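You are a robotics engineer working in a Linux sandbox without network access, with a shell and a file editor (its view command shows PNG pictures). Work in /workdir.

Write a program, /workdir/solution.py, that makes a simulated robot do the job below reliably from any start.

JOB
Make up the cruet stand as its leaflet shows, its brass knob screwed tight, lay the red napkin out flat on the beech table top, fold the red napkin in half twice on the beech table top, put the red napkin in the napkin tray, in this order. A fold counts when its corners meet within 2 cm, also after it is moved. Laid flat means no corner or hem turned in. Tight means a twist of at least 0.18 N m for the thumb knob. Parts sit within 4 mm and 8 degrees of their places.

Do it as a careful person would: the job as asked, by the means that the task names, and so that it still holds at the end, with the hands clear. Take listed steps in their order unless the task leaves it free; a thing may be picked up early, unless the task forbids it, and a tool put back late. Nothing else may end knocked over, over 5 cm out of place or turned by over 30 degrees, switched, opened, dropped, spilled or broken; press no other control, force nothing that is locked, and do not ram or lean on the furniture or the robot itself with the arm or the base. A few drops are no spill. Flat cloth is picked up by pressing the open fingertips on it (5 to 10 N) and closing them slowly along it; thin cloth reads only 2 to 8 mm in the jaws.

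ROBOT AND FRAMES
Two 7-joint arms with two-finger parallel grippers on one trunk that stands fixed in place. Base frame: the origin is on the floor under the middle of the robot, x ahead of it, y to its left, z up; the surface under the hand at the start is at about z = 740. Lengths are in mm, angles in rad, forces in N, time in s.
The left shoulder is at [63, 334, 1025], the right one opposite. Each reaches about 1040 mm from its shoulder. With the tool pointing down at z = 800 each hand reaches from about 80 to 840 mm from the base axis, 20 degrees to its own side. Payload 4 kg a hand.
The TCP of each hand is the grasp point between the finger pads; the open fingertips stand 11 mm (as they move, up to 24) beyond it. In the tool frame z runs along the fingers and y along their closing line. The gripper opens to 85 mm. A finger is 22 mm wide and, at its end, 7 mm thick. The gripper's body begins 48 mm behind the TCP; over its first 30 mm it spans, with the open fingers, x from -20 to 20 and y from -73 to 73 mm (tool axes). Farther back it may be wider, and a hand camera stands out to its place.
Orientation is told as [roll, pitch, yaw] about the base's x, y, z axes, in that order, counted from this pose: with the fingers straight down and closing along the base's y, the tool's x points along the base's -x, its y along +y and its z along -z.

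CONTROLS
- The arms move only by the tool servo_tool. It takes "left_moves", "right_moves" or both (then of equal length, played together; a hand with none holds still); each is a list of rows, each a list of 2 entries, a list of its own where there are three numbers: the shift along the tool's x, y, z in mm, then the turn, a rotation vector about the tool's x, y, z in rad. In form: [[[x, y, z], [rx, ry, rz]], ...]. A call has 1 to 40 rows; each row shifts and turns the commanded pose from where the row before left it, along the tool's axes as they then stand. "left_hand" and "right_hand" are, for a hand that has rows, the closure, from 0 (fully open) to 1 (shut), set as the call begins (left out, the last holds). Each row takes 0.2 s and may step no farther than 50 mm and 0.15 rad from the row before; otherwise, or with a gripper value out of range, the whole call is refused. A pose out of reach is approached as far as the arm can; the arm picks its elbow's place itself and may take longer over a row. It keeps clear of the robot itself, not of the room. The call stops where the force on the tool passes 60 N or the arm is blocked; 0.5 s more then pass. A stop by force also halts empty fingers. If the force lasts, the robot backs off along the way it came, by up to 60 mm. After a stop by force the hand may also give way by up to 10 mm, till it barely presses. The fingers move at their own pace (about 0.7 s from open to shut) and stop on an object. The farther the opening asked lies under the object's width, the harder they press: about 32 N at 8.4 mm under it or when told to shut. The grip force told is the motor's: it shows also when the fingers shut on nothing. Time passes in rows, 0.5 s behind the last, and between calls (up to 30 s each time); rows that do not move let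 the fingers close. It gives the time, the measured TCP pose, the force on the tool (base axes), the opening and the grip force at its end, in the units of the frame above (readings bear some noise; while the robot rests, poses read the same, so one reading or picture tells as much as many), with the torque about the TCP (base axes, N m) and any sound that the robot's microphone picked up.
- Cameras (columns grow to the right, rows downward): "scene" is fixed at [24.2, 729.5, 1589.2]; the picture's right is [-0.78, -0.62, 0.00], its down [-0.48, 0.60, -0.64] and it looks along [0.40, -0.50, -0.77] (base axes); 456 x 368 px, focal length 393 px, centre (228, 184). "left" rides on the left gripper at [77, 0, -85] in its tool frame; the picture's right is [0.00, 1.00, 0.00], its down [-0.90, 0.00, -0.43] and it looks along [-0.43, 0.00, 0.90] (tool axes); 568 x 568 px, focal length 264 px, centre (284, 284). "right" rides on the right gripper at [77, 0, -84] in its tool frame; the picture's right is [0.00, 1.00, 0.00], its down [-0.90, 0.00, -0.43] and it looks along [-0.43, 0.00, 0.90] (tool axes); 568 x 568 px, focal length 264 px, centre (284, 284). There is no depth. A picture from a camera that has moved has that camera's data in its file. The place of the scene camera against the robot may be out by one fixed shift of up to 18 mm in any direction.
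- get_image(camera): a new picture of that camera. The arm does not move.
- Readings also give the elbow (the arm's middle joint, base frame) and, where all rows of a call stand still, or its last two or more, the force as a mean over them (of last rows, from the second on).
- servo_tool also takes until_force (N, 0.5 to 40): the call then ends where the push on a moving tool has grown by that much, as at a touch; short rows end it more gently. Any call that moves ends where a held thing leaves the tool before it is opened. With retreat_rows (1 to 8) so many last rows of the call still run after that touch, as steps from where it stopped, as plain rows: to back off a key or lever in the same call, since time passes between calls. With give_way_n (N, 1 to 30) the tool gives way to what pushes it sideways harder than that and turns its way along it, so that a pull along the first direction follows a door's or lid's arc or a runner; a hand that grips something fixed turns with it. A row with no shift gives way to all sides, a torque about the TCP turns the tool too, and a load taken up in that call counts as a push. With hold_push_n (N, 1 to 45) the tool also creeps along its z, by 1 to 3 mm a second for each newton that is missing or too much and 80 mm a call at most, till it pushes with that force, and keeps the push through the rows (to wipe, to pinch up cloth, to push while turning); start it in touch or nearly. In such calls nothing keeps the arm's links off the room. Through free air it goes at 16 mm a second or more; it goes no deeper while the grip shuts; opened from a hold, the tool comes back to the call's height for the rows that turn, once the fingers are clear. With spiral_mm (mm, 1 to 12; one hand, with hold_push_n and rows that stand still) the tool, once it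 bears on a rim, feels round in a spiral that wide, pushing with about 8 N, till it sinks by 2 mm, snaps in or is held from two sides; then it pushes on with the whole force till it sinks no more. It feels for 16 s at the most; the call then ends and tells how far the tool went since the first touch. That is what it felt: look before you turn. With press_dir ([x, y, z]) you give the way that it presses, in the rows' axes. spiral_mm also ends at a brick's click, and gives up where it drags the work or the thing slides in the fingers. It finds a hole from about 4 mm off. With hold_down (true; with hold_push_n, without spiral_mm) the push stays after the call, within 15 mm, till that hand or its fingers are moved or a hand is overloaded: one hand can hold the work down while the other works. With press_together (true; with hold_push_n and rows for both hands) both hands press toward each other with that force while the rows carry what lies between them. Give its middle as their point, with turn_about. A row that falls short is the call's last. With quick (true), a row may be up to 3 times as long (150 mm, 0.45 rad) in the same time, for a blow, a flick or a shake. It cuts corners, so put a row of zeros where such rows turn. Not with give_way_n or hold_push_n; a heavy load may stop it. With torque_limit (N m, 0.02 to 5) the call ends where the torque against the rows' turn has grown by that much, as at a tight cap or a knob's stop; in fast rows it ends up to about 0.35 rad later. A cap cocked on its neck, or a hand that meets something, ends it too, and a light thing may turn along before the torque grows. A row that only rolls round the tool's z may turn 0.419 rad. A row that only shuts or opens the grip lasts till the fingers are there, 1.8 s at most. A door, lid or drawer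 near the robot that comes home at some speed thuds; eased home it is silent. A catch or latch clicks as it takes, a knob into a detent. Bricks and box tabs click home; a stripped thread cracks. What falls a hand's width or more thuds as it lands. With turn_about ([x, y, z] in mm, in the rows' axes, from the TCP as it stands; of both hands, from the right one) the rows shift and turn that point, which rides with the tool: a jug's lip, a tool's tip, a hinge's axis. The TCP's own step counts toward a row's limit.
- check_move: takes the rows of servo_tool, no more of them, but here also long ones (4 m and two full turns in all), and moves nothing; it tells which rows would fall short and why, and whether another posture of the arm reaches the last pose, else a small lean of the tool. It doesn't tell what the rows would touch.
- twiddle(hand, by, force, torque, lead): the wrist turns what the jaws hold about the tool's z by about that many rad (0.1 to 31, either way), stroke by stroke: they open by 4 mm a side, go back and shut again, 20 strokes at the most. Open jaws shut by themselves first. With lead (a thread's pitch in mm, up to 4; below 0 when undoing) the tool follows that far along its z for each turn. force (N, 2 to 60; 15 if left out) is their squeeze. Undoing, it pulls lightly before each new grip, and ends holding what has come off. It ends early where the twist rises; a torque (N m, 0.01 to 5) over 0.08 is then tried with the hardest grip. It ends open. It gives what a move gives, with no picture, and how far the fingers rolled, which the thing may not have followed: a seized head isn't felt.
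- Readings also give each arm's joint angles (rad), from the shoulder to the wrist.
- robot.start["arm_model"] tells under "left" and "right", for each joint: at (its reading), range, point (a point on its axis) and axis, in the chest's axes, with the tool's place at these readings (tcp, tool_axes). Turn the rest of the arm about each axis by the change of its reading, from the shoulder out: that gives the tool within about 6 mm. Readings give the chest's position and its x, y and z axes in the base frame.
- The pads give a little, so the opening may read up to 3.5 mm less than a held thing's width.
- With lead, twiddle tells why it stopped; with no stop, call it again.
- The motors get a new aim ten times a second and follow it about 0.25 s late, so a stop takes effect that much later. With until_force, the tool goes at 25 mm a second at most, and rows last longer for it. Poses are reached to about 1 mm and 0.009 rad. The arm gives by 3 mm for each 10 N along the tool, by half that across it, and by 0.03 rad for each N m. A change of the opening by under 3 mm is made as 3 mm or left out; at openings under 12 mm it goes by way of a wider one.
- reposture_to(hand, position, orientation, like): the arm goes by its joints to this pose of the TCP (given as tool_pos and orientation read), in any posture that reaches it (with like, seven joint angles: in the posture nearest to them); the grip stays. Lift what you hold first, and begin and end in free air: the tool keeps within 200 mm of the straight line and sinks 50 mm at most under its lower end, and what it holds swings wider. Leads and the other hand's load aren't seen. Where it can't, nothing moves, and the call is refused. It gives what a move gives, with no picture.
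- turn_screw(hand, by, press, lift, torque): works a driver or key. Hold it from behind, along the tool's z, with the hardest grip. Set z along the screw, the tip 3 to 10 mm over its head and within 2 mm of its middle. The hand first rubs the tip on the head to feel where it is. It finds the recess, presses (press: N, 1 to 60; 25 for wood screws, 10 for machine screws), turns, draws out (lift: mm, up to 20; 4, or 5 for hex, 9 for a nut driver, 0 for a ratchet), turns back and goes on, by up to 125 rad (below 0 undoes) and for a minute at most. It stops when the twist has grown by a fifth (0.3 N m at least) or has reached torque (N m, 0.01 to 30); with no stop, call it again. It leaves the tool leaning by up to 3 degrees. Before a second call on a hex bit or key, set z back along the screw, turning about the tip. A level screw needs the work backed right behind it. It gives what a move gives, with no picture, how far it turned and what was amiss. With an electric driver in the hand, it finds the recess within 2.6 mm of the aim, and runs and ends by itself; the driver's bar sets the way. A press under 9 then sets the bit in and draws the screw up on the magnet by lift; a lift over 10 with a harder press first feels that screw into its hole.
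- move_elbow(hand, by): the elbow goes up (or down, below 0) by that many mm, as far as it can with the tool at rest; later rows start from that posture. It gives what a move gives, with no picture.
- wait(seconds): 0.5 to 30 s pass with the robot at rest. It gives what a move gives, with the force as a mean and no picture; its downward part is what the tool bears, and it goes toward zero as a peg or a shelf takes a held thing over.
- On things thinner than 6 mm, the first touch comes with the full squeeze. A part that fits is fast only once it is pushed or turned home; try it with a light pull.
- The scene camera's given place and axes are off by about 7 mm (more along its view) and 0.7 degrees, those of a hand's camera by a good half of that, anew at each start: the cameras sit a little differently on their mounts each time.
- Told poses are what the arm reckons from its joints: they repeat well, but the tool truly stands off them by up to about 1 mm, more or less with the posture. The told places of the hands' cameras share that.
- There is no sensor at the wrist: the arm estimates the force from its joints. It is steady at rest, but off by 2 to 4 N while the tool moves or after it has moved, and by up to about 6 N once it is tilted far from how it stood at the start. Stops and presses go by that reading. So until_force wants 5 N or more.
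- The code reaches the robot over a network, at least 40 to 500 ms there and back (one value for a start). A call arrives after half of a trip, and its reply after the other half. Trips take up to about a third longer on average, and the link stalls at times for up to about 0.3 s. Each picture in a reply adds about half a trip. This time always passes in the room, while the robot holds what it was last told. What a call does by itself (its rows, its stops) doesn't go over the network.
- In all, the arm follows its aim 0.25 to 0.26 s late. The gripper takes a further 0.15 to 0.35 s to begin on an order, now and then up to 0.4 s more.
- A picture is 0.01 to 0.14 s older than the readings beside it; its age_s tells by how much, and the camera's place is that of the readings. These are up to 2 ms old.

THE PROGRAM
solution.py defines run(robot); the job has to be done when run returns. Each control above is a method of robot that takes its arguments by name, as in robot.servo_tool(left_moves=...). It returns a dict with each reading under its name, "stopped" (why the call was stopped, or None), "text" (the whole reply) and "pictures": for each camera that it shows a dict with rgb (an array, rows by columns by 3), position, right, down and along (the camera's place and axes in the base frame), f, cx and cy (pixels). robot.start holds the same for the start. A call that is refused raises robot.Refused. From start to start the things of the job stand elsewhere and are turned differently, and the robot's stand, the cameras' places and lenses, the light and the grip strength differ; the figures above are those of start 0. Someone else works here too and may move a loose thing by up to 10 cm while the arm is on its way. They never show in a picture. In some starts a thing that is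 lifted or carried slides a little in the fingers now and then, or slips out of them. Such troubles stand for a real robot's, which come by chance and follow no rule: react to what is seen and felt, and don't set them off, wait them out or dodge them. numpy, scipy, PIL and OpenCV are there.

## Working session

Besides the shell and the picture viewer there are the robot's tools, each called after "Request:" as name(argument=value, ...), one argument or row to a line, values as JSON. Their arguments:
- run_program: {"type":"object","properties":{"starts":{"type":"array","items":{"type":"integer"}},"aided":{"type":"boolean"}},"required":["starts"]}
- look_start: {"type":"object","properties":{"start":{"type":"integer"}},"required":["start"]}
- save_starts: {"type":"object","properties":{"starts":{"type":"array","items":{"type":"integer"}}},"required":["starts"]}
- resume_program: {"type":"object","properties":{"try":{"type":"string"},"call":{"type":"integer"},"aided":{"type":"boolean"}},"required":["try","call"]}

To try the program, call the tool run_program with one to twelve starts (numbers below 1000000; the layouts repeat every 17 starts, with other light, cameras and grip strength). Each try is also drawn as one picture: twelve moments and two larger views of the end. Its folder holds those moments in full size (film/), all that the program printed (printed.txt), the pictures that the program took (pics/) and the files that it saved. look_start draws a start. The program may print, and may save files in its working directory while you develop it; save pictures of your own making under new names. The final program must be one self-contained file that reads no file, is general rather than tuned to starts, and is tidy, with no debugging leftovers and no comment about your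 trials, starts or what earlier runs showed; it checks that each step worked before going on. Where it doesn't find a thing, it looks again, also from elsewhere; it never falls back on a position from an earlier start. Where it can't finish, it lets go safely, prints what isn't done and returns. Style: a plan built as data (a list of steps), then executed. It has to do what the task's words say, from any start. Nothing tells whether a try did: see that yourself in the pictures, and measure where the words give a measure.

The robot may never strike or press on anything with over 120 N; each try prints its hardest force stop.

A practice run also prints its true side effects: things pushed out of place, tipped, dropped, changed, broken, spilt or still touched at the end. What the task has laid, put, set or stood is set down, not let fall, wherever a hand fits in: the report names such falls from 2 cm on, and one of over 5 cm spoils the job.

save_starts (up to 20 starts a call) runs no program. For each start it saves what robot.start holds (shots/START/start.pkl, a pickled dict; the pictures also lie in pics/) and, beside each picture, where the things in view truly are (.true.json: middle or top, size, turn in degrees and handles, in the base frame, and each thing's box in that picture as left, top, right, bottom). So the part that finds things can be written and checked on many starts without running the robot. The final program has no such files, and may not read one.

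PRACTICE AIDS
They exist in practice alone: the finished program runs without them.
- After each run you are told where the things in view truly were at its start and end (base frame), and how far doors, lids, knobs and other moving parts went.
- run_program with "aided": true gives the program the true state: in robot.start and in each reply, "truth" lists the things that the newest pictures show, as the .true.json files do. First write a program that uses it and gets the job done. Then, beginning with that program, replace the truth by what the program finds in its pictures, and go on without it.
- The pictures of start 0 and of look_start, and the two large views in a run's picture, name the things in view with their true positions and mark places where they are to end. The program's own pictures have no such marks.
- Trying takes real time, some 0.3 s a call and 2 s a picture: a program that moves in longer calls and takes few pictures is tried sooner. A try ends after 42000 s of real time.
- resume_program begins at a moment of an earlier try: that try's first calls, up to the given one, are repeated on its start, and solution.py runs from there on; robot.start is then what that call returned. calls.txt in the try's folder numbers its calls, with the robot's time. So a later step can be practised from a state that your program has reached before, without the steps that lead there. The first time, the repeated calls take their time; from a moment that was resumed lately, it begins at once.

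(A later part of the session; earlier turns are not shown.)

```bash
cd /workdir; cat src/c_things.py
```

```text
# ---------------------------------------------------------------- the stand and its parts

STAND_HALF, STAND_TOP, ROD_TOP = 68.0, TABLE + 26, TABLE + 126
WELL_RING, WELL_RADIUS, WELL_FLOOR = 55.0, 19.0, TABLE + 12
BOARD_TOP = TABLE + 12
FIXED = 1e-4


class Stand:
    """The cruet stand: its middle, the heading of its first well, and which tint each well has."""

    def __init__(self, middle, angle, tints=()):
        self.middle, self.angle, self.tints = at(middle, STAND_TOP), angle, tuple(tints)

    def well(self, index):
        return self.middle + WELL_RING * heading(self.angle + index * np.pi / 2)

    def seat(self, tint):
        return at(self.well(self.tints.index(tint)), WELL_FLOOR)

    def outside_by(self, points):
        """How far points lie beyond the stand's square outline."""
        local = (points - self.middle) @ turn(UP * (self.angle - np.pi / 4))
        return np.abs(local[..., :2]).max(-1) - STAND_HALF

    def edges(self, view, mount=None, seen_as=None):
        """The rims of the wells, and those sides of the top that stand out against the table."""
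        rims = np.vstack([self.well(index) + WELL_RADIUS * ring(28) for index in range(4)])
        contours = [view.contour(rims, np.cross(UP, np.tile(ring(28), (4, 1))), mount)]
        for side in (np.arange(4) + 0.5) * np.pi / 2:
            rough = seen_as or self
            if (view.told[0] - rough.middle) @ heading(rough.angle + side) < STAND_HALF - 10:
                outward, along = heading(self.angle + side), heading(self.angle + side + np.pi / 2)
                points = self.middle + STAND_HALF * outward + np.outer(np.linspace(-60, 60, 14), along)
                contours.append(view.contour(points, along, mount, coloured=True))
        return contours

    def cloud(self):
        top = mesh(*[np.linspace(-STAND_HALF, STAND_HALF, 18)] * 2, 0).reshape(-1, 3)
        rod = np.outer(np.arange(0, ROD_TOP - STAND_TOP + 1, 5), UP)
        return self.middle + np.vstack([top @ turn(UP * (self.angle - np.pi / 4)).T, rod])


def fit_stand(views, stand, reaches=(5, 3, 2)):
    """The stand's pose from its edges, and how many of their points agree."""
    pose, fitting = fit_edges(lambda x: [edge for view in views for edge in Stand(x, x[2]).edges(view, None, stand)],
                              [*stand.middle[:2], stand.angle], np.array([20, 20, 0.3]), reaches)
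    return Stand(pose, pose[2], stand.tints), fitting


def find_stand(views, last=None):
    """Search the pictures for the grey square with four wells; `last` tells which well is which."""
    xs, ys = np.arange(250, 1000, 2.5), np.arange(-300, 800, 2.5)
    plane = mesh(xs, ys, STAND_TOP)
    grey = np.maximum(mean_tint(views, "grey", plane), 0)
    ground = np.maximum(np.maximum(mean_tint(views, "beech", plane), mean_tint(views, "blue", plane)), 0)
    sign = (grey - ground).astype(np.float32)
    patch, tries = mesh(*[np.arange(-120, 121, 2.5)] * 2, STAND_TOP), []
    for angle in np.radians(np.arange(0, 90, 3)):
        model = Stand([0, 0], angle)
        beyond = model.outside_by(patch)
        to_well = np.min([np.linalg.norm(patch - model.well(index), axis=2) for index in range(4)], 0)
        face, border = (beyond < 0) & (to_well > WELL_RADIUS), (beyond > 0) & (beyond < 16)
        inside = cv2.filter2D(sign, -1, face / face.sum(), borderType=cv2.BORDER_CONSTANT)
        around = cv2.filter2D(-sign, -1, border / border.sum(), borderType=cv2.BORDER_CONSTANT)
        score = np.sqrt(np.maximum(inside, 0) * np.maximum(around, 0))
        i, j = np.unravel_index(score.argmax(), score.shape)
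        tries.append((score[i, j], (xs[i], ys[j]), angle))
    score, middle, angle = max(tries)
    if score < 0.2:
        raise Failed("the cruet stand was not found")
    guesses = [Stand(middle, angle)]
    if last is not None:
        guesses = [Stand(middle, last.angle + wrap(4 * (angle - last.angle)) / 4, last.tints)]
        guesses += [last] if apart(last.middle, middle) < 25 else []
    stand, fitting = max((fit_stand(views, guess) for guess in guesses), key=lambda fit: fit[1])
    if fitting < 35:
        raise Failed("the cruet stand does not show clearly")
    return stand


def read_wells(views, stand):
    """Tell from the wells' floors which bottle belongs where."""
    floors = [at(stand.well(index), WELL_FLOOR) + np.vstack([4 * ring(6), 9 * ring(12)]) for index in range(4)]
    shows = {tint: [mean_tint(views, tint, floor).mean() for floor in floors] for tint in BOTTLES.values()}
    order = max(itertools.permutations(shows), key=lambda tints: sum(shows[t][i] for i, t in enumerate(tints)))
    if sum(shows[tint][index] > 0 for index, tint in enumerate(order)) < 3:
        raise Failed("the colours of the wells cannot be made out")
    return Stand(stand.middle, stand.angle, order)


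def refine_mount(eye, stand, open_views, stand_views):
    """Fit the camera's mount to its fingertips and to the stand seen from several sides at once."""
    fingers = finger_contour(open_views)

    def contours(x):
        return [fingers(x[3:])] + [edge for view in stand_views for edge in Stand(x, x[2]).edges(view, x[3:], stand)]

    best, _ = fit_edges(contours, np.r_[stand.middle[:2], stand.angle, eye.mount], np.r_[20, 20, 0.3, MOUNT_SPREAD],
                        (4, 3, 2))
    eye.mount = best[3:]
    return Stand(best, best[2], stand.tints)


class Shape:
    """A turned part, from a profile of (height, radius, tint of the surface that follows)."""

    def __init__(self, name, profile, grip_height):
        self.name, self.grip_height = name, grip_height
        self.profile = np.array([corner[:2] for corner in profile], float)
        self.height, self.radius = self.profile.max(0)
        self.profile[:, 0] -= self.height / 2
        self.tints, self.tint = [corner[2] for corner in profile], profile[2][2]
        self.skins = {fine: self.skin(self.radius / (6 if fine else 3)) for fine in (False, True)}

    def skin(self, spacing):
        """Points all over the surface: their places about the middle, normals, areas and tints."""
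        patches = []
        for first, second, tint in zip(self.profile, self.profile[1:], self.tints):
            length, (rise, flare) = np.linalg.norm(second - first), unit(second - first)
            count = int(np.ceil(length / spacing))
            for index in range(count):
                height, radius = first + (second - first) * (index + 0.5) / count
                around = ring(max(4, int(2 * np.pi * radius / spacing))) @ turn(UP * 2.4 * index)
                area = 2 * np.pi * radius * length / count / len(around)
                patches += [(radius * way + height * UP, rise * way - flare * UP, area, tint) for way in around]
        return [np.array(column) for column in zip(*patches)]

    def outline(self, eye):
        """Points on the edges that show from a place in the part's own axes, and the edges' directions there."""
        slopes = [unit(step) for step in np.diff(self.profile, axis=0)]
        around, points, tangents = ring(40), [], []
        for index, (height, radius) in enumerate(self.profile[1:-1]):
            rim = radius * around + height * UP
            rays = (eye - rim) / np.linalg.norm(eye - rim, axis=1, keepdims=True)
            facing = [((rise * around - flare * UP) * rays).sum(1) for rise, flare in slopes[index:index + 2]]
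            shows = (np.maximum(*facing) > 0.15) & (radius > 4)
            shows &= (np.minimum(*facing) < -0.05) | (self.tints[index] != self.tints[index + 1])
            points += list(rim[shows])
            tangents += list(np.cross(UP, around[shows]))
        for first, second, (rise, flare) in zip(self.profile, self.profile[1:], slopes):
            if rise > 0.5 and first[1] > 4:
                cosine = (first[1] + flare * (eye[2] - first[0]) / rise) / max(np.hypot(*eye[:2]), 1e-6)
                for side in (-1, 1) if abs(cosine) < 1 else ():
                    way = heading(bearing(eye) + side * np.arccos(cosine))
                    for height, radius in np.linspace(first, second, int((second - first)[0] / 4) + 2)[1:-1]:
                        points.append(radius * way + height * UP)
                        tangents.append(flare * way + rise * UP)
        return np.array(points), np.array(tangents)

    def half_height(self, tilt):
        """Height of the middle over the ground that the part rests on."""
        tilt = np.asarray(tilt)[..., None]
        return (self.profile[:, 1] * np.abs(np.sin(tilt)) - self.profile[:, 0] * np.cos(tilt)).max(-1)

    def agreement(self, views, middles, swings, fine=False, alone=True):
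        """How well the pictures show the part in each pose: its tints inside its outline and, if alone, not around."""
        places, normals, areas, tints = self.skins[fine]
        axes = turn(swings).transpose(0, 2, 1)
        points, normals = middles[:, None] + places @ axes, normals @ axes
        total, seen = np.zeros(len(middles)), np.zeros(len(middles))
        for view in views:
            rays = view.camera()[0] - points
            facing = (rays * normals).sum(2) / np.linalg.norm(rays, axis=2)
            pixels, weight = view.project(points), np.maximum(facing, 0) * areas
            shown = np.zeros_like(facing)
            for tint in set(tints) - {"mirror"}:
                shown[:, tints == tint] = pick(view.tint(tint), pixels[:, tints == tint])
            rim = np.maximum(0.35 - np.abs(facing), 0) * areas * (tints == self.tint) * alone
            spill = np.maximum(view.tint_at(self.tint, points + 0.4 * self.radius * normals), 0)
            total += (shown * weight).sum(1) / weight.sum(1) - 0.6 * (spill * rim).sum(1) / (rim.sum(1) + 1e-6)
            seen += (pick(view.clear(), pixels) * weight).sum(1) / weight.sum(1)
        return total / np.maximum(seen, 0.8)


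def bottle(name, tint, spout):
    body = [(0, 0, tint), (0, 15.5, tint), (2.6, 17.8, tint), (52, 17.8, tint), (62.2, 13.5, "mirror"),
            (71, 13.5, "steel"), (76.4, 9, "steel")]
    top = [(76.4, 2.5, "steel"), (88, 2, "steel"), (88, 0, "")] if spout else [(76.4, 0, "")]
    return Shape(name, body + top, grip_height=48)


POST = Shape("handle post", [(0, 0, "hole"), (0, 4.4, "brown"), (0, 9.8, "brown"), (88, 9.8, "brown"),
                             (88, 4.4, "hole"), (88, 0, "")], grip_height=62)
KNOB = Shape("thumb knob", [(0, 0, "hole"), (0, 4.2, "yellow"), (0, 12.2, "yellow"), (1, 13.2, "yellow"),
                            (18, 13.2, "yellow"), (21.2, 10.9, "yellow"), (21.2, 0, "")], grip_height=11)
BOTTLES = {shape: shape.tint for shape in (
    bottle("rice vinegar cruet", "green", True), bottle("sesame oil cruet", "yellow", True),
    bottle("pepper shaker", "black", False), bottle("salt shaker", "white", False))}
SHAPES = (*BOTTLES, POST, KNOB)


class Part:
    """A part where it was seen: its middle and the swing that takes the vertical into its axis."""

    def __init__(self, shape, middle, swing=(0, 0, 0), score=1.0):
        self.shape, self.score = shape, score
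        self.middle, self.swing = np.array(middle, float), np.array(swing, float)
        self.axis = turn(self.swing) @ UP
        self.tilt = float(np.arccos(np.clip(self.axis[2], -1, 1)))
        self.toppled, self.inverted = self.tilt > 1.1, self.tilt > 2.3
        self.foot = self.middle - self.axis * shape.height / 2

    def moved(self, shift, axes):
        """The same part, turned about the origin and then shifted."""
        return Part(self.shape, shift + axes @ self.middle, rotvec_of(axes @ turn(self.swing)), self.score)

    def shows_in(self, views, alone=False):
        return float(self.shape.agreement(views, self.middle[None], self.swing[None], True, alone)[0])

    def cloud(self):
        return self.middle + self.shape.skins[False][0] @ turn(self.swing).T


def climb(score, start, steps, rounds):
    """Pattern search for the best parameters; score takes many rows of them at once."""
    best, steps = np.array(start, float), np.array(steps, float)
    single = np.vstack([np.eye(len(best)), -np.eye(len(best))])
    pairs = [a + b for a, b in itertools.combinations(single, 2) if np.any(a + b)]
    ways = np.vstack([np.zeros(len(best)), single, *pairs])
    for _ in range(rounds):
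        for _ in range(6):
            scores = score(best + ways * steps)
            best = best + ways[scores.argmax()] * steps
            if scores.argmax() == 0:
                break
        steps /= 2
    return best, float(scores.max())


def resting(shape, poses, ground, tilt):
    """Middles and swings for rows of (x, y, heading), on level ground with the axis at this tilt."""
    middles = np.c_[poses[:, :2], np.full(len(poses), ground + shape.half_height(tilt))]
    angles = poses[:, -1] if 0 < tilt < np.pi else np.zeros(len(poses))
    return middles, tilt * np.c_[-np.sin(angles), np.cos(angles), 0 * angles]


def fit_resting(views, shape, near, ground, tilt, reach=16.0, fine=False):
    """The best pose of a part that stands or lies on level ground near a place."""
    lying = 0 < tilt < np.pi
    offsets = np.linspace(-reach, reach, 5)
    poses = np.array(list(itertools.product(near[0] + offsets, near[1] + offsets,
                                            np.arange(12) * np.pi / 6 if lying else [0])))
    start = poses[shape.agreement(views, *resting(shape, poses, ground, tilt)).argmax()]
    count = 3 if lying else 2
    best, score = climb(lambda rows: shape.agreement(views, *resting(shape, rows, ground, tilt), fine),
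                        start[:count], [reach / 4, reach / 4, 0.25][:count], 5 if fine else 3)
    middles, swings = resting(shape, best[None], ground, tilt)
    return Part(shape, middles[0], swings[0], score)


def fit_outline(views, part, frame, spread, reaches=(6, 3, 2)):
    """Lay a part's outline on the pictures' edges; `spread` is how far it may shift along and tip about `frame`."""
    axes, outlines = turn(part.swing), []
    for view in views:
        points, tangents = part.shape.outline((view.camera()[0] - part.middle) @ axes)
        shown = view.sees(part.middle + points @ axes.T) > 0.9
        outlines.append((view, points[shown] @ axes.T, tangents[shown] @ axes.T))

    def contours(change):
        middle, tip = part.middle + frame @ change[:3], turn(frame[:, :2] @ change[3:])
        return [view.contour(middle + points @ tip.T, tangents @ tip.T, coloured=True)
                for view, points, tangents in outlines]

    change, fitting = fit_edges(contours, np.zeros(5), np.array(spread, float), reaches)
    share = fitting / max(sum(len(points) for _, points, _ in outlines), 20)
    swing = rotvec_of(turn(frame[:, :2] @ change[3:]) @ axes)
    return Part(part.shape, part.middle + frame @ change[:3], swing, share)


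def find_part(views, shape, allowed, grounds, tilts=(0.0, np.pi / 2)):
    """Search the pictures for a part that stands or lies on one of these ground levels; None if it isn't there."""
    fits = []
    for tilt in tilts:
        for ground in grounds:
            spacing = shape.radius * (0.7 if tilt else 0.45)
            plane = mesh(np.arange(200, 1000, spacing), np.arange(-450, 900, spacing), ground + shape.half_height(tilt))
            shown = [view.tint_at(shape.tint, plane) for view in views]
            likely = ndimage.maximum_filter(np.max(shown, 0) > 0.3, 3) & allowed(plane)
            order = np.argsort(-ndimage.maximum_filter(np.sum(shown, 0), 3)[likely])[:500 if tilt else 4000]
            poses = np.array([(x, y, angle) for x, y, _ in plane[likely][order]
                              for angle in np.arange(10 if tilt else 1) * np.pi / 5]).reshape(-1, 3)
            scores = np.concatenate([[]] + [shape.agreement(views, *resting(shape, poses[n:n + 300], ground, tilt))
                                            for n in range(0, len(poses), 300)])
            for _ in range(3 if len(poses) else 0):
                place = poses[scores.argmax(), :2]
                scores[np.linalg.norm(poses[:, :2] - place, axis=1) < 30] = -9
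                part = fit_resting(views, shape, place, ground, tilt, reach=spacing)
                fits += [part] if allowed(part.middle) else []
        if any(part.score > 0.5 for part in fits):
            break
    return max((part for part in fits if part.score > 0.25), key=lambda part: part.score, default=None)


def bore_darkness(views, part):
    """How much darker the middle of a part's foot looks than the face around it."""
    def light(view, radius):
        return pick(view.light, view.project(part.foot + radius * ring(12) @ turn(part.swing).T))

    return np.median([np.percentile(light(view, 8.5), 20) - light(view, 1.5).mean() for view in views])


def study_part(views, rough):
    """From close views: whether a part stands, stands on its head or lies, and just where."""
    shape, ground = rough.shape, rough.middle[2] - rough.shape.half_height(rough.tilt)
    standing, lying, inverted = (fit_resting(views, shape, rough.middle, ground, tilt, shape.radius / 2, fine=True)
                                 for tilt in (0.0, np.pi / 2, np.pi))
    if shape is KNOB and bore_darkness(views, inverted) > 0.5:
        return inverted
    if shape in BOTTLES and inverted.score > max(standing.score, lying.score):
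        return inverted
    afloat = fit_outline(views, standing, np.eye(3), [4, 4, 6, FIXED, FIXED])
    grounded = abs(afloat.middle[2] - standing.middle[2]) < 2.6
    if shape is KNOB and (not grounded or afloat.score < 0.7):
        middles, swings = resting(shape, np.c_[np.tile(afloat.middle[:2], (8, 1)), np.arange(8) * np.pi / 4], ground, 0.55)
        guesses = [standing, lying, *(Part(shape, middle, swing) for middle, swing in zip(middles, swings))]
        return max((fit_outline(views, guess, np.eye(3), [4, 4, 3, 0.1, 0.1], (4, 2)) for guess in guesses),
                   key=lambda part: part.score)
    if shape is not KNOB and lying.score > standing.score:
        return fit_outline(views, lying, np.eye(3), [4, 4, 4, FIXED, FIXED])
    return fit_outline(views, standing, np.eye(3), [4, 4, FIXED, FIXED, FIXED]) if grounded else afloat


def fit_board(views, post):
    """Points on the top of the peg board, which lies some way round the post on its peg."""
    corners = np.array([[-87.5, -27.5, 0], [27.5, -27.5, 0], [27.5, 27.5, 0], [-87.5, 27.5, 0]])
    sides = list(zip(corners, np.roll(corners, -1, 0)))
    outline = np.vstack([np.linspace(a, b, 16)[1:-1] for a, b in sides])
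    outward = np.repeat([np.cross(unit(b - a), UP) for a, b in sides], 14, 0)

    def contrast(angle):
        inner, outer = ((outline + step * outward) @ turn(UP * angle).T + at(post.middle, BOARD_TOP) for step in (-3, 2))
        return sum(np.clip(np.abs(pick(view.light, view.project(inner)) - pick(view.light, view.project(outer))), 0, 0.15)
                   @ view.sees(inner) for view in views)

    angle = max(np.radians(np.arange(0, 360, 1.5)), key=contrast)
    top = mesh(np.linspace(-87.5, 27.5, 24), np.linspace(-27.5, 27.5, 12), 0).reshape(-1, 3)
    peg = np.outer([6, 12, 18], UP)
    return np.vstack([top, peg]) @ turn(UP * angle).T + at(post.middle, BOARD_TOP)


# ---------------------------------------------------------------- the table

class Table:
    """The beech top: its front and left edges, where it is bare, and where the leaflet stands on it."""

    CELL = 5.0
    XS, YS = np.arange(150, 1150, CELL), np.arange(-750, 900, CELL)

    def __init__(self, views, stand):
        self.plane = mesh(self.XS, self.YS, TABLE)
        beech = np.max([view.tint_at("beech", self.plane) for view in views], 0) > 0.2
        labels, _ = ndimage.label(ndimage.binary_opening(beech, iterations=2))
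        self.bare = labels == np.bincount(labels.ravel())[1:].argmax() + 1
        self.front = self.XS[np.argmax(self.bare.sum(1) > 60)]
        self.left = self.YS[::-1][np.argmax(self.bare.sum(0)[::-1] > 30)]
        x, y = self.plane[..., 0], self.plane[..., 1]
        back = ~self.bare & (x > self.front + 380) & (y < self.left - 10) & (y > self.left - 560)
        back &= stand.outside_by(self.plane) > 8
        labels, count = ndimage.label(ndimage.binary_opening(back, np.ones((13, 13))))
        sheet = labels == np.bincount(labels.ravel())[1:].argmax() + 1
        self.leaflet_foot = x[sheet].min()
        across = y[sheet & (x < self.leaflet_foot + 60)]
        self.leaflet_span = across.min(), across.max()

    def leaflet_cloud(self):
        face = mesh(np.arange(0, 100, 3.0), np.arange(self.leaflet_span[0] - 5, self.leaflet_span[1] + 15, 10), 0)
        face[..., 2] = 2.7 * face[..., 0]
        return face.reshape(-1, 3) + [self.leaflet_foot, 0, TABLE]

    def may_bear(self, points):
        """Where a loose part can rest: on the beech top or the table beside it, off the leaflet and the basket."""
        x, y = points[..., 0], points[..., 1]
        behind = (x > self.leaflet_foot + 10) & (y > self.leaflet_span[0])
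        behind |= (x > self.front + 240) & (y < self.left - 550)
        return (x > self.front - 3) & (x < self.front + 600) & (y < self.left + 200) & (y > self.left - 680) & ~behind
```

```bash
cd /workdir; cat exp/c4.py; sed -n 1,140p src/e_cruet.py; grep -n "def " src/e_cruet.py
```

```text
KN={}
def T(b):
    for t in b.now.get('truth') or []:
        if 'centre' in t: KN[t['name']]=t
def cmp(tag,part):
    t=KN.get(part.shape.name)
    log('   ',tag,part.shape.name,np.round(part.middle,1),'tilt',round(np.degrees(part.tilt)),'axis',np.round(part.axis,2),'score',round(part.score,2),*(['err',np.round(part.middle-t['centre'],1),'true tilt',t['tilt']] if t else []))
def wrapm(cls,name,after):
    f=getattr(cls,name)
    def g(self,*a,**k):
        r=f(self,*a,**k); after(self,r,*a); return r
    setattr(cls,name,g)
wrapm(Workplace,'look',lambda s,r,*a:T(s.body))
wrapm(Cruet,'examine',lambda s,r,*a:cmp('EXAM',r))
def _pres(s,r,shape,entry):
    TAG[0]='aimed:'+shape.name; s.place.look('left'); TAG[0]=''
    st=KN['cruet stand']; y=np.radians(st['yaw']); c=np.array(st['centre']); t=np.array(KN[shape.name]['centre'])
    goal=min([c+54.5*heading(y+np.pi/4+i*np.pi/2) for i in range(4)]+[c],key=lambda g:apart(g,t)); R=s.body.pose('left')[1]
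    log('    AIM',shape.name,'miss(tool)',np.round(R.T@at(t-goal,0),1)[:2],'hand err',np.round(R.T@(s.in_hand().middle-t),1),'stand err',np.round(R.T@at(s.stand.middle-c,0),1)[:2],'score',round(s.held.score,2))
wrapm(Cruet,'present',_pres)
def _home(s,r,v,sh):
    p=fit_outline(v,s.home(sh),np.eye(3),[1,1,3,FIXED,FIXED],(5,3,2)); log('    HOME',sh.name,r,np.round(p.middle-s.home(sh).middle,1),round(p.score,2),round(p.shows_in(v),2))
wrapm(Cruet,'is_home',_home)
wrapm(Cruet,'knob_height',lambda s,r:log('    KNOBH',r,KN['thumb knob']['centre']))
wrapm(Cruet,'survey',lambda s,r:log('    SURV',*["%s %.0f t%.0f %.2f"%(p.shape.name[:4],np.linalg.norm(p.middle-KN[p.shape.name]["centre"]),p.tilt,p.score) for p in s.loose.values()]))
def attempt(c,name,f,*a,tries=3):
    for i in range(tries):
        log('== STEP',name)
        try: f(*a); return True
        except Failed as e:
            log('!! FAILED',name,e); print('retry',name,':',e)
            try: c.let_go()
            except Failed as e: log('!! LETGO FAILED',e); print('letgo',e)
    print('GAVE UP',name); return False
def cruet_steps(c):
    return [('survey',c.survey),('post',c.fit,POST),('knob',c.start_knob),('tighten',c.tighten_knob)]+[('reach',c.bring_stand_in_reach)]+[(s.name,c.fit,s) for s in BOTTLES]+[('away',c.clear_stand_away),('tighten',c.tighten_knob),('check',c.check)]
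def run(robot):
    w=Workplace(robot); c=Cruet(w)
    for st in cruet_steps(c):
        if not attempt(c,*st): return
    print('done')


# ---------------------------------------------------------------- making up the cruet stand

PAD = 12.0
YAWS = np.radians(np.arange(0, 360, 7.5))
TIP_LEAN = np.radians(62)
THREAD_LEAD, KNOB_TORQUE = 1.5, 0.3


class Cruet:
    """The left hand's work on the cruet stand."""

    hand = "left"

    def __init__(self, place):
        self.place, self.body = place, place.body
        self.stand, self.board, self.held = None, np.zeros((0, 3)), None
        self.loose, self.fitted, self.mirages, self.surveys = {}, [], [], 0

    # ---- looking

    def survey(self):
        """Look over the left half of the table from four sides, each time from a little elsewhere."""
        place, eye = self.place, self.place.eyes[self.hand]
        aside = 45 * heading(2.4 * self.surveys) * min(self.surveys, 1)
        self.surveys += 1
        place.park("right")
        views = [place.view_from(self.hand, aside + [x, y, 1090], down(0, lean))
                 for x, y, lean in ((420, 470, 0), (420, 110, 0), (610, 110, 0.2), (610, 470, 0.2))]
        if self.stand is None:
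            calibrate(eye, views)
            stand = find_stand(views)
            place.table = Table(views, stand)
            close = [place.view_from(self.hand, at(stand.middle - 20 * heading(yaw), 930), down(yaw))
                     for yaw in (0, 2.1, -2.1)]
            stand = read_wells(close, find_stand(close[-1:]))
            unmoved = [view for view in views + close if fit_stand([view], stand)[1] > 60]
            self.stand = refine_mount(eye, stand, views, unmoved)
        else:
            self.stand = find_stand(views, self.stand)
        self.loose = {}
        for shape in SHAPES:
            part = None if shape in self.fitted else self.search(views, shape)
            if part:
                self.loose[shape] = part
        if POST in self.loose and self.loose[POST].foot[2] > BOARD_TOP - 4:
            self.board = fit_board(views, self.loose[POST])

    def search(self, views, shape, near=None):
        """Find a loose part on the table, else on the stand."""
        def allowed(points):
            fine = self.place.table.may_bear(points) & ((self.stand.outside_by(points) < 4) == on_stand)
            if near is not None:
                fine &= np.linalg.norm((points - near)[..., :2], axis=-1) < 140
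            others = [part for part in self.loose.values() if part.shape is not shape] + self.fitted_parts()
            for other in others + [part for part in self.mirages if part.shape is shape]:
                for share in (-0.3, 0, 0.3):
                    along = other.middle + other.axis * share * other.shape.height
                    fine &= np.linalg.norm((points - along)[..., :2], axis=-1) > other.shape.radius + 6
            return fine

        for on_stand, grounds in ((False, [TABLE, BOARD_TOP] if shape is POST else [TABLE]),
                                  (True, [STAND_TOP, WELL_FLOOR])):
            part = find_part(views, shape, allowed, grounds)
            if part or near is not None and self.stand.outside_by(near) > 30:
                return part
        return None

    def views_around(self, point, height):
        """Three pictures of a place: from either side, and last from over it."""
        return [self.place.view_from(self.hand, at(point + offset, height), TOOL_DOWN)
                for offset in ([10, -75, 0], [10, 75, 0], [0, 0, 0])]

    def examine(self, shape):
        """Find a loose part and take a close look at it."""
        for _ in range(5):
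            if shape not in self.loose:
                self.survey()
            rough = self.loose.pop(shape, None)
            if rough is None:
                continue
            views = self.views_around(rough.middle, CLEAR + 14)
            found = self.search(views, shape, near=rough.middle)
            if found and apart(found.middle, rough.middle) < 30:
                part = study_part(views, found)
                if shape is KNOB and part.toppled and not part.inverted and part.axis @ rough.axis < 0:
                    part = Part(shape, part.middle, -part.swing, part.score)
                if part.score > 0.35 and min(part.shows_in([view]) for view in views) > 0.1:
                    self.loose[shape] = part
                    return part
                self.mirages.append(found)
            elif found:
                self.loose[shape] = found
        self.mirages = []
        raise Failed(f"the {shape.name} was not found")

    def home(self, shape):
        """A part as it sits when it is fitted."""
        if shape in BOTTLES:
            return Part(shape, self.stand.seat(shape.tint) + UP * shape.height / 2)
        return Part(shape, self.stand.middle + UP * (shape.height / 2 + (POST.height if shape is KNOB else 0)))

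    def fitted_parts(self):
        return [self.home(shape) for shape in self.fitted]

    def look_at_stand(self):
        views = self.views_around(self.stand.middle - [25, 0, 0], 950)
        try:
            self.stand = find_stand(views, self.stand)
        except Failed:
            self.survey()
            views = self.views_around(self.stand.middle - [25, 0, 0], 950)
            self.stand = find_stand(views, self.stand)
        return views

    def is_home(self, views, shape):
        home = self.home(shape)
        part = fit_outline(views, home, np.eye(3), [1, 1, 3, FIXED, FIXED], (5, 3, 2))
        return part.score + 0.4 * part.shows_in(views) > 0.48 and np.linalg.norm(part.middle - home.middle) < 5

    # ---- choosing poses

    def obstacles(self, without):
        parts = [part for part in (*self.loose.values(), *self.fitted_parts()) if part.shape is not without]
        return np.vstack([self.stand.cloud(), self.board, self.place.table.leaflet_cloud()]
                         + [part.cloud() for part in parts])

    def rate(self, poses, opening, cloud):
        """How good these poses are for the hand, by room around it, reach and wrist; below 0 is no good."""
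        arm, worth, wrist = self.body.arms[self.hand], [], []
        for index, (position, axes) in enumerate(poses):
            near = cloud[np.linalg.norm(cloud - position, axis=1) < 330]
            room = clearance(position, axes, opening, near) if len(near) else np.inf
            if room < 1.5 or arm.stretch(position, axes) > 0.99:
                return -1.0
            joints, miss = self.body.foresee(self.hand, poses[:index + 1])
            worth.append(20 + min(room, 12) - min(miss, 30) - 30 * max(abs(joints[5]) - 1.85, 0))
            wrist.append(joints[6])
        winding = abs(wrap((max(wrist) + min(wrist)) / 2)) + np.ptp(wrist) / 2
16:    def __init__(self, place):
23:    def survey(self):
50:    def search(self, views, shape, near=None):
52:        def allowed(points):
70:    def views_around(self, point, height):
75:    def examine(self, shape):
98:    def home(self, shape):
104:    def fitted_parts(self):
107:    def look_at_stand(self):
117:    def is_home(self, views, shape):
124:    def obstacles(self, without):
129:    def rate(self, poses, opening, cloud):
143:    def grip_pose(self, part, axes):
151:    def grip_from_above(self, part, leans=(0.0,), rises=(0.0,)):
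165:    def tipping(self, part, way, cloud):
173:    def tipping_ways(self, spot):
177:    def best_tipping(self, part):
189:    def free_spots(self, cloud, here):
206:    def in_hand(self):
210:    def hold(self, part):
214:    def check_width(self, shape):
218:    def hover(self, part, grip, then=()):
221:    def pick_up(self, part, grip):
242:    def carry(self, position, axes):
248:    def release(self):
255:    def touch_down(self, lowest, highest, force=6):
265:    def set_down(self, spot, axes):
274:    def put_aside(self):
281:            def worth(option):
291:    def fetch(self, shape):
319:    def pose_over(self, foot, axes):
323:    def present(self, shape, entry):
328:        def worth(yaw):
353:    def insert(self, shape, entry):
366:    def fit(self, shape):
377:    def knob_height(self):
386:    def twist_knob(self, by):
392:    def start_knob(self):
404:    def tighten_knob(self):
420:    def move_stand(self, spot):
441:    def stand_spots(self):
453:    def bring_stand_in_reach(self):
456:        def stretch(middle):
465:    def clear_stand_away(self):
474:    def check(self):
482:    def let_go(self):
```

```bash
cd /workdir; sed -n 140,500p src/e_cruet.py
```

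```text
        winding = abs(wrap((max(wrist) + min(wrist)) / 2)) + np.ptp(wrist) / 2
        return min(worth) - 30 * max(winding - 2.6, 0)

    def grip_pose(self, part, axes):
        """The pose that has a part's gripping place between the pads, with the fingers off the ground."""
        shape = part.shape
        height = shape.height - shape.grip_height if part.inverted else shape.grip_height
        position = part.foot + part.axis * height - PAD * axes[:, 2]
        ground = max(part.middle[2] - shape.half_height(part.tilt), TABLE)
        return at(position, max(position[2], ground + 2.5 + droop(axes, 2 * shape.radius))), axes

    def grip_from_above(self, part, leans=(0.0,), rises=(0.0,)):
        outward = bearing(part.middle - self.body.arms[self.hand].shoulder)
        lying = 0.3 < part.tilt < 2.8
        yaws = bearing(part.axis) + np.add.outer([0, np.pi], [-0.2, 0, 0.2]).ravel() if lying else YAWS
        cloud, opening = self.obstacles(part.shape), 2 * part.shape.radius + 18
        for lean, rise in itertools.product(leans, rises):
            options = [self.grip_pose(part.moved(UP * rise, np.eye(3)), down(yaw, lean, outward)) for yaw in yaws]
            rated = [(self.rate([pose], opening, cloud) + np.cos(yaw) - 40 * abs(pose[1][2, 1]) * (not lying)
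                      - 10 * abs(pose[1][:, 1] @ part.axis) * lying, pose) for yaw, pose in zip(yaws, options)]
            worth, pose = max(rated, key=lambda option: option[0])
            if worth > 5:
                return pose
        return None

    def tipping(self, part, way, cloud):
        """The worth, the grip and the last pose for tipping a part so that its end along `way` comes down."""
        shape = part.shape
        grip = self.grip_pose(part, down(way + np.pi, TIP_LEAN, way))
        swing = turn(np.cross(UP, heading(way)) * np.pi / 2)
        after = (grip[0] + UP * max(shape.grip_height - shape.radius, 3), swing @ grip[1])
        return self.rate([grip, after], 2 * shape.radius + 18, cloud), grip, after

    def tipping_ways(self, spot):
        """The headings in which the arm can tip a thing: about at right angles to its reach."""
        return bearing(spot - self.body.arms[self.hand].shoulder) + np.array([-1.2, -0.8, -1.6, 1.2, 0.8, 1.6])

    def best_tipping(self, part):
        """Hover over a part ready to tip it where it lies; None if the arm can't do that there."""
        ways = self.tipping_ways(part.middle) if part.inverted else [bearing(-part.axis)]
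        cloud = self.obstacles(part.shape)
        options = sorted((self.tipping(part, way, cloud) for way in ways), key=lambda option: -option[0])
        for worth, grip, after in options[:2]:
            if worth > 25:
                self.hover(part, grip, then=[after])
                if self.body.reaches(self.hand, [grip, (grip[0] + 60 * UP, grip[1]), (grip[0] + 60 * UP, after[1]), after]):
                    return grip, after
        return None

    def free_spots(self, cloud, here):
        """A few other places on the table with much room around them, at an easy reach; the best first."""
        table = self.place.table
        spots = mesh(np.arange(table.front + 90, table.leaflet_foot - 80, 20),
                     np.arange(table.left - 520, table.left - 60, 20), TABLE).reshape(-1, 3)
        room = np.linalg.norm(spots[:, None, :2] - cloud[None, ::3, :2], axis=2).min(1)
        reach = np.linalg.norm((spots - self.body.arms[self.hand].shoulder)[:, :2], axis=1)
        chosen = [here]
        for index in np.argsort(np.maximum(np.abs(reach - 510) - 60, 0) - np.minimum(room, 110)):
            if len(chosen) < 9 and room[index] > 45 and all(apart(spots[index], other) > 55 for other in chosen):
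                chosen.append(spots[index])
        if len(chosen) == 1:
            raise Failed("there is no free spot on the table")
        return chosen[1:]

    # ---- handling

    def in_hand(self):
        position, axes = self.body.pose(self.hand)
        return self.held.moved(position, axes)

    def hold(self, part):
        position, axes = self.body.pose(self.hand)
        self.held = part.moved(-axes.T @ position, axes.T)

    def check_width(self, shape):
        if not -8 < self.body.width(self.hand) - 2 * shape.radius < 9:
            raise Failed(f"the {shape.name} is not between the fingers")

    def hover(self, part, grip, then=()):
        self.place.travel(self.hand, *grip, CLEAR + droop(grip[1], 0), opening=2 * part.shape.radius + 18, then=then)

    def pick_up(self, part, grip):
        """Take a part that the hand hovers over."""
        body, place, hand, shape = self.body, self.place, self.hand, part.shape
        position, axes = grip
        place.lower(hand, position, axes)
        body.settle(hand, position, axes)
        views = [place.look(hand)]
        seen = fit_outline(views, part, np.eye(3), [3, 3, FIXED, FIXED, FIXED])
        if seen.shows_in(views) < 0.15 or apart(seen.middle, part.middle) > 6:
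            raise Failed(f"the {shape.name} is no longer where it was")
        if apart(seen.middle, part.middle) < 2.5:
            seen = part
        body.settle(hand, position + seen.middle - part.middle, axes)
        body.jaws(hand, 0)
        self.check_width(shape)
        del self.loose[shape]
        self.hold(seen)
        self.held = self.held.moved([0, -self.held.middle[1], 0], np.eye(3))
        body.shift(hand, 25 * UP, step=10)
        self.check_width(shape)

    def carry(self, position, axes):
        """Bring the held part over a position, above all else on the table."""
        level = CLEAR + max(np.linalg.norm(self.held.cloud(), axis=1).max(), droop(axes, 0))
        self.place.travel(self.hand, position, axes, level)
        self.check_width(self.held.shape)

    def release(self):
        self.body.jaws(self.hand, 2 * self.held.shape.radius + 14)
        self.held = None
        position, axes = self.body.aim[self.hand]
        above = at(position, max(position[2] + 15, CLEAR + droop(axes, 0)))
        self.body.go(self.hand, above, self.body.leaning(self.hand, above, axes, 0.99), step=25)

    def touch_down(self, lowest, highest, force=6):
        """Lower the hand till the part bears, which it can between two heights of the TCP; gives the height."""
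        height = np.inf
        for _ in range(6):
            touched = self.body.go(self.hand, at(self.body.aim[self.hand][0], lowest), until_force=force)
            before, height = height, self.body.pose(self.hand)[0][2]
            if not touched or height < highest or before - height < 3:
                break
        return height

    def set_down(self, spot, axes):
        """Put the held part on the table at a spot, with the hand in these axes."""
        part = self.held.moved(np.zeros(3), axes)
        position = at(spot, TABLE + part.shape.half_height(part.tilt)) - part.middle
        self.place.lower(self.hand, at(position, min(position[2] + 45, self.body.aim[self.hand][0][2])), axes)
        self.touch_down(position[2] - 12, position[2] + 8)
        self.loose[part.shape] = self.in_hand()
        self.release()

    def put_aside(self):
        """Take the held part to a free spot; unless it is upright, to one where it can be tipped up."""
        part, axes = self.in_hand(), self.body.aim[self.hand][1]
        shape, cloud = part.shape, self.obstacles(part.shape)
        spots = self.free_spots(cloud, part.middle)
        spot = spots[0]
        if part.toppled:
            def worth(option):
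                middles, swings = resting(shape, np.array([[*option[0][:2], option[1] + np.pi]]), TABLE, np.pi / 2)
                return round(self.tipping(Part(shape, middles[0], swings[0]), option[1], cloud)[0])

            spot, way = max(((spot, way) for spot in spots for way in self.tipping_ways(spot)), key=worth)
            if not part.inverted:
                axes = turn(UP * (way - bearing(-part.axis))) @ axes
        self.carry(at(spot - axes @ self.held.middle, CLEAR), axes)
        self.set_down(spot, axes)

    def fetch(self, shape):
        """Get a part upright into the hand, first standing it up or bringing it in reach if need be."""
        for _ in range(7):
            part = self.examine(shape)
            upright = part.tilt < 0.1 and part.score > (0.7 if shape is KNOB else 0.45)
            grip = self.grip_from_above(part) if upright else None
            if grip:
                self.hover(part, grip)
                return self.pick_up(part, grip)
            tip = self.best_tipping(part) if part.toppled else None
            if tip:
                grip, (_, tipped) = tip
                self.pick_up(part, grip)
                self.body.shift(self.hand, 35 * UP, step=15)
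                try:
                    self.body.go(self.hand, self.body.aim[self.hand][0], tipped, swing=0.1)
                except OutOfReach:
                    tipped = grip[1]
                self.set_down(part.middle, tipped)
                continue
            grip = self.grip_from_above(part, leans=(0.0, 0.25, 0.5), rises=(0, 5, 10))
            if grip is None:
                raise Failed(f"there is no room for the fingers around the {shape.name}")
            self.hover(part, grip)
            self.pick_up(part, grip)
            self.put_aside()
        raise Failed(f"the {shape.name} would not stand upright")

    def pose_over(self, foot, axes):
        """The TCP position that puts the held part's foot at a point."""
        return foot - axes @ self.held.foot

    def present(self, shape, entry):
        """Bring the held part's foot just over the place where it goes in, at the height `entry`."""
        cloud, home = self.obstacles(shape), self.home(shape)
        inward = bearing(self.stand.middle - home.middle) if shape in BOTTLES else 0.0

        def worth(yaw):
            poses = [(self.pose_over(at(home.foot, z), down(yaw)), down(yaw)) for z in (home.foot[2], entry + 10)]
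            rating = self.rate(poses, 2 * shape.radius + 14, cloud[cloud[:, 2] > STAND_TOP])
            return rating + 4 * np.cos(yaw - inward) if rating > 0 else -9

        yaw = max(YAWS, key=worth)
        if worth(yaw) < 0:
            raise Failed(f"the hand has no way to the place of the {shape.name}")
        axes = down(yaw)
        self.carry(self.pose_over(home.foot, axes), axes)
        view = self.place.look(self.hand)
        self.stand = find_stand([view], self.stand)
        if apart(self.home(shape).middle, home.middle) > 8:
            return self.present(shape, entry)
        slid = max((self.in_hand().moved(-UP * by, np.eye(3)) for by in range(-2, 22, 2)),
                   key=lambda part: fit_outline([view], part, axes, [FIXED] * 5, (2,)).score)
        seen = fit_outline([view], slid, axes, [0.1, FIXED, 3, FIXED, FIXED], (3, 2))
        if seen.score < (0.5 if shape is KNOB else 0.25):
            raise Failed(f"the {shape.name} has turned in the fingers")
        self.hold(seen)
        position = self.pose_over(at(self.home(shape).foot, entry + 6), axes)
        self.place.lower(self.hand, position, axes)
        self.body.settle(self.hand, position, axes)
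        return position[2] - 6

    def insert(self, shape, entry):
        """Lower the held part into its place, feeling for the opening if it meets the rim."""
        rim = self.present(shape, entry)
        seated = rim - entry + self.home(shape).foot[2]
        height = self.touch_down(seated - 8, rim + 4)
        if height > seated + 3:
            self.body.play({self.hand: [self.body.aim[self.hand]] * 2}, hold_push_n=8, spiral_mm=5)
            height = self.touch_down(seated - 8, seated + 4, force=9)
        if height > seated + 22:
            raise Failed(f"the {shape.name} does not go home")

    # ---- steps

    def fit(self, shape):
        """Put the post over the rod, or a bottle into the well of its colour."""
        if shape not in self.loose and self.is_home(self.look_at_stand(), shape):
            return self.fitted.append(shape)
        self.fetch(shape)
        self.insert(shape, STAND_TOP if shape in BOTTLES else ROD_TOP)
        self.release()
        if not self.is_home(self.look_at_stand(), shape):
            raise Failed(f"the {shape.name} does not sit in its place")
        self.fitted.append(shape)

    def knob_height(self):
        """How far the knob stands over its seat, or None if it isn't on the rod."""
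        views, home = self.look_at_stand(), self.home(KNOB)
        rough = max((home.moved(UP * rise, np.eye(3)) for rise in range(0, 15, 2)),
                    key=lambda part: part.shows_in(views, alone=True))
        part = fit_outline(views, rough, np.eye(3), [2, 2, 4, FIXED, FIXED], (4, 3, 2))
        on_rod = part.shows_in(views) > 0.3 and apart(part.middle, home.middle) < 4
        return part.middle[2] - home.middle[2] if on_rod else None

    def twist_knob(self, by):
        """Turn the knob on; tells whether it came tight."""
        reply = self.body.call("twiddle", hand=self.hand, by=by, lead=THREAD_LEAD, torque=KNOB_TORQUE)
        self.body.aim[self.hand] = self.body.pose(self.hand)
        return "torque asked for" in (reply["stopped"] or "")

    def start_knob(self):
        if KNOB not in self.loose and self.knob_height() is not None:
            return
        self.fetch(KNOB)
        rim = self.present(KNOB, ROD_TOP)
        if self.touch_down(rim - 8, rim + 4, force=5) < rim - 6:
            raise Failed("the knob missed the rod")
        self.twist_knob(9)
        self.release()
        if self.knob_height() is None:
            raise Failed("the knob did not take the thread")

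    def tighten_knob(self):
        rise = self.knob_height()
        if rise is None:
            self.start_knob()
            rise = self.knob_height() or 0.0
        position = self.home(KNOB).middle + UP * (rise + PAD + 1)
        self.place.travel(self.hand, position, TOOL_DOWN, ROD_TOP + 55, opening=44)
        self.place.lower(self.hand, position, TOOL_DOWN)
        self.body.settle(self.hand, position, TOOL_DOWN)
        tight = any(self.twist_knob(31) for _ in range(5))
        self.body.shift(self.hand, 45 * UP, step=20)
        rise = self.knob_height()
        if not tight or rise is None or rise > 3.5:
            raise Failed("the knob is not screwed down tight")
        self.fitted = [shape for shape in self.fitted if shape is not KNOB] + [KNOB]

    def move_stand(self, spot):
        """Carry the stand by its top to a spot, just off the table."""
        body, place, hand = self.body, self.place, self.hand
        top, width = (self.home(KNOB).middle, 2 * KNOB.radius) if KNOB in self.fitted else (at(self.stand.middle, ROD_TOP - 3), 8)
        way = at(spot, 0) - at(top, 0)
        yaw = bearing(top + way / 2 - body.arms[hand].shoulder)
        axes = min((body.leaning(hand, end + 50 * UP, down(yaw)) for end in (top, top + way)), key=lambda r: -r[2, 2])
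        position = top - PAD * axes[:, 2] + UP * 11 * abs(axes[2, 0])
        place.travel(hand, position, axes, ROD_TOP + 55, opening=44)
        place.lower(hand, position, axes)
        body.jaws(hand, 0)
        if abs(body.width(hand) - width) > 7:
            raise Failed("the cruet stand is not between the fingers")
        body.shift(hand, 11 * UP, step=4)
        body.shift(hand, way, step=10)
        body.go(hand, position + way, step=4)
        body.jaws(hand, 44)
        body.shift(hand, 45 * UP, step=20)
        self.stand = Stand(top + way, self.stand.angle, self.stand.tints)
        self.look_at_stand()

    def stand_spots(self):
        """Places on the beech top to which the stand can be carried straight, past all that lies about."""
        table, here = self.place.table, self.stand.middle
        spots = mesh(np.arange(table.front + 100, table.leaflet_foot - 100, 10),
                     np.arange(table.left - 450, table.left - 95, 10), STAND_TOP).reshape(-1, 3)
        cloud = np.vstack([self.board, table.leaflet_cloud()[:1]] + [part.cloud() for part in self.loose.values()])
        axes = turn(UP * (self.stand.angle - np.pi / 4))
        local, ways = (cloud[::2] - here) @ axes, (spots - here) @ axes
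        least = np.minimum(np.abs(local[:, :2]).max(1) - 0.5, STAND_HALF + 10)
        free = [(np.abs(local - share * ways[:, None])[..., :2].max(2) > least).all(1) for share in np.linspace(0, 1, 16)]
        return spots[np.all(free, 0)]

    def bring_stand_in_reach(self):
        arm = self.body.arms[self.hand]

        def stretch(middle):
            return max(arm.stretch(at(middle + self.stand.well(index) - self.stand.middle, 860), TOOL_DOWN)
                       for index in range(4))

        if stretch(self.stand.middle) > 0.995:
            spots = [spot for spot in self.stand_spots() if stretch(spot) < 0.97]
            if spots:
                self.move_stand(min(spots, key=lambda spot: apart(spot, self.stand.middle)))

    def clear_stand_away(self):
        """Move the finished stand to the left, so that the middle of the table is free."""
        arm = self.body.arms[self.hand]
        spots = [spot for spot in self.stand_spots() if arm.stretch(at(spot, 930), TOOL_DOWN) < 0.97]
        if spots:
            best = max(spots, key=lambda spot: spot[1] - 0.1 * apart(spot, self.stand.middle))
            if best[1] > self.stand.middle[1] + 25:
                self.move_stand(best)

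    def check(self):
        """Make sure that all parts still sit in their places."""
        views = self.look_at_stand()
        for shape in BOTTLES:
            if not self.is_home(views, shape):
                self.fitted = [other for other in self.fitted if other is not shape]
                self.fit(shape)

    def let_go(self):
        """Set down what the hand still holds and draw it clear; what is known of the parts no longer counts."""
        body, hand = self.body, self.hand
        body.play({hand: [body.aim[hand]] * 3})
        if self.held is not None and body.width(hand) > 8:
            try:
                self.put_aside()
            except Failed:
                self.touch_down(TABLE + 20, TABLE + 30)
        self.held, self.loose = None, {}
        body.jaws(hand, max(body.width(hand) + 14, 44))
        self.place.withdraw(hand)
```

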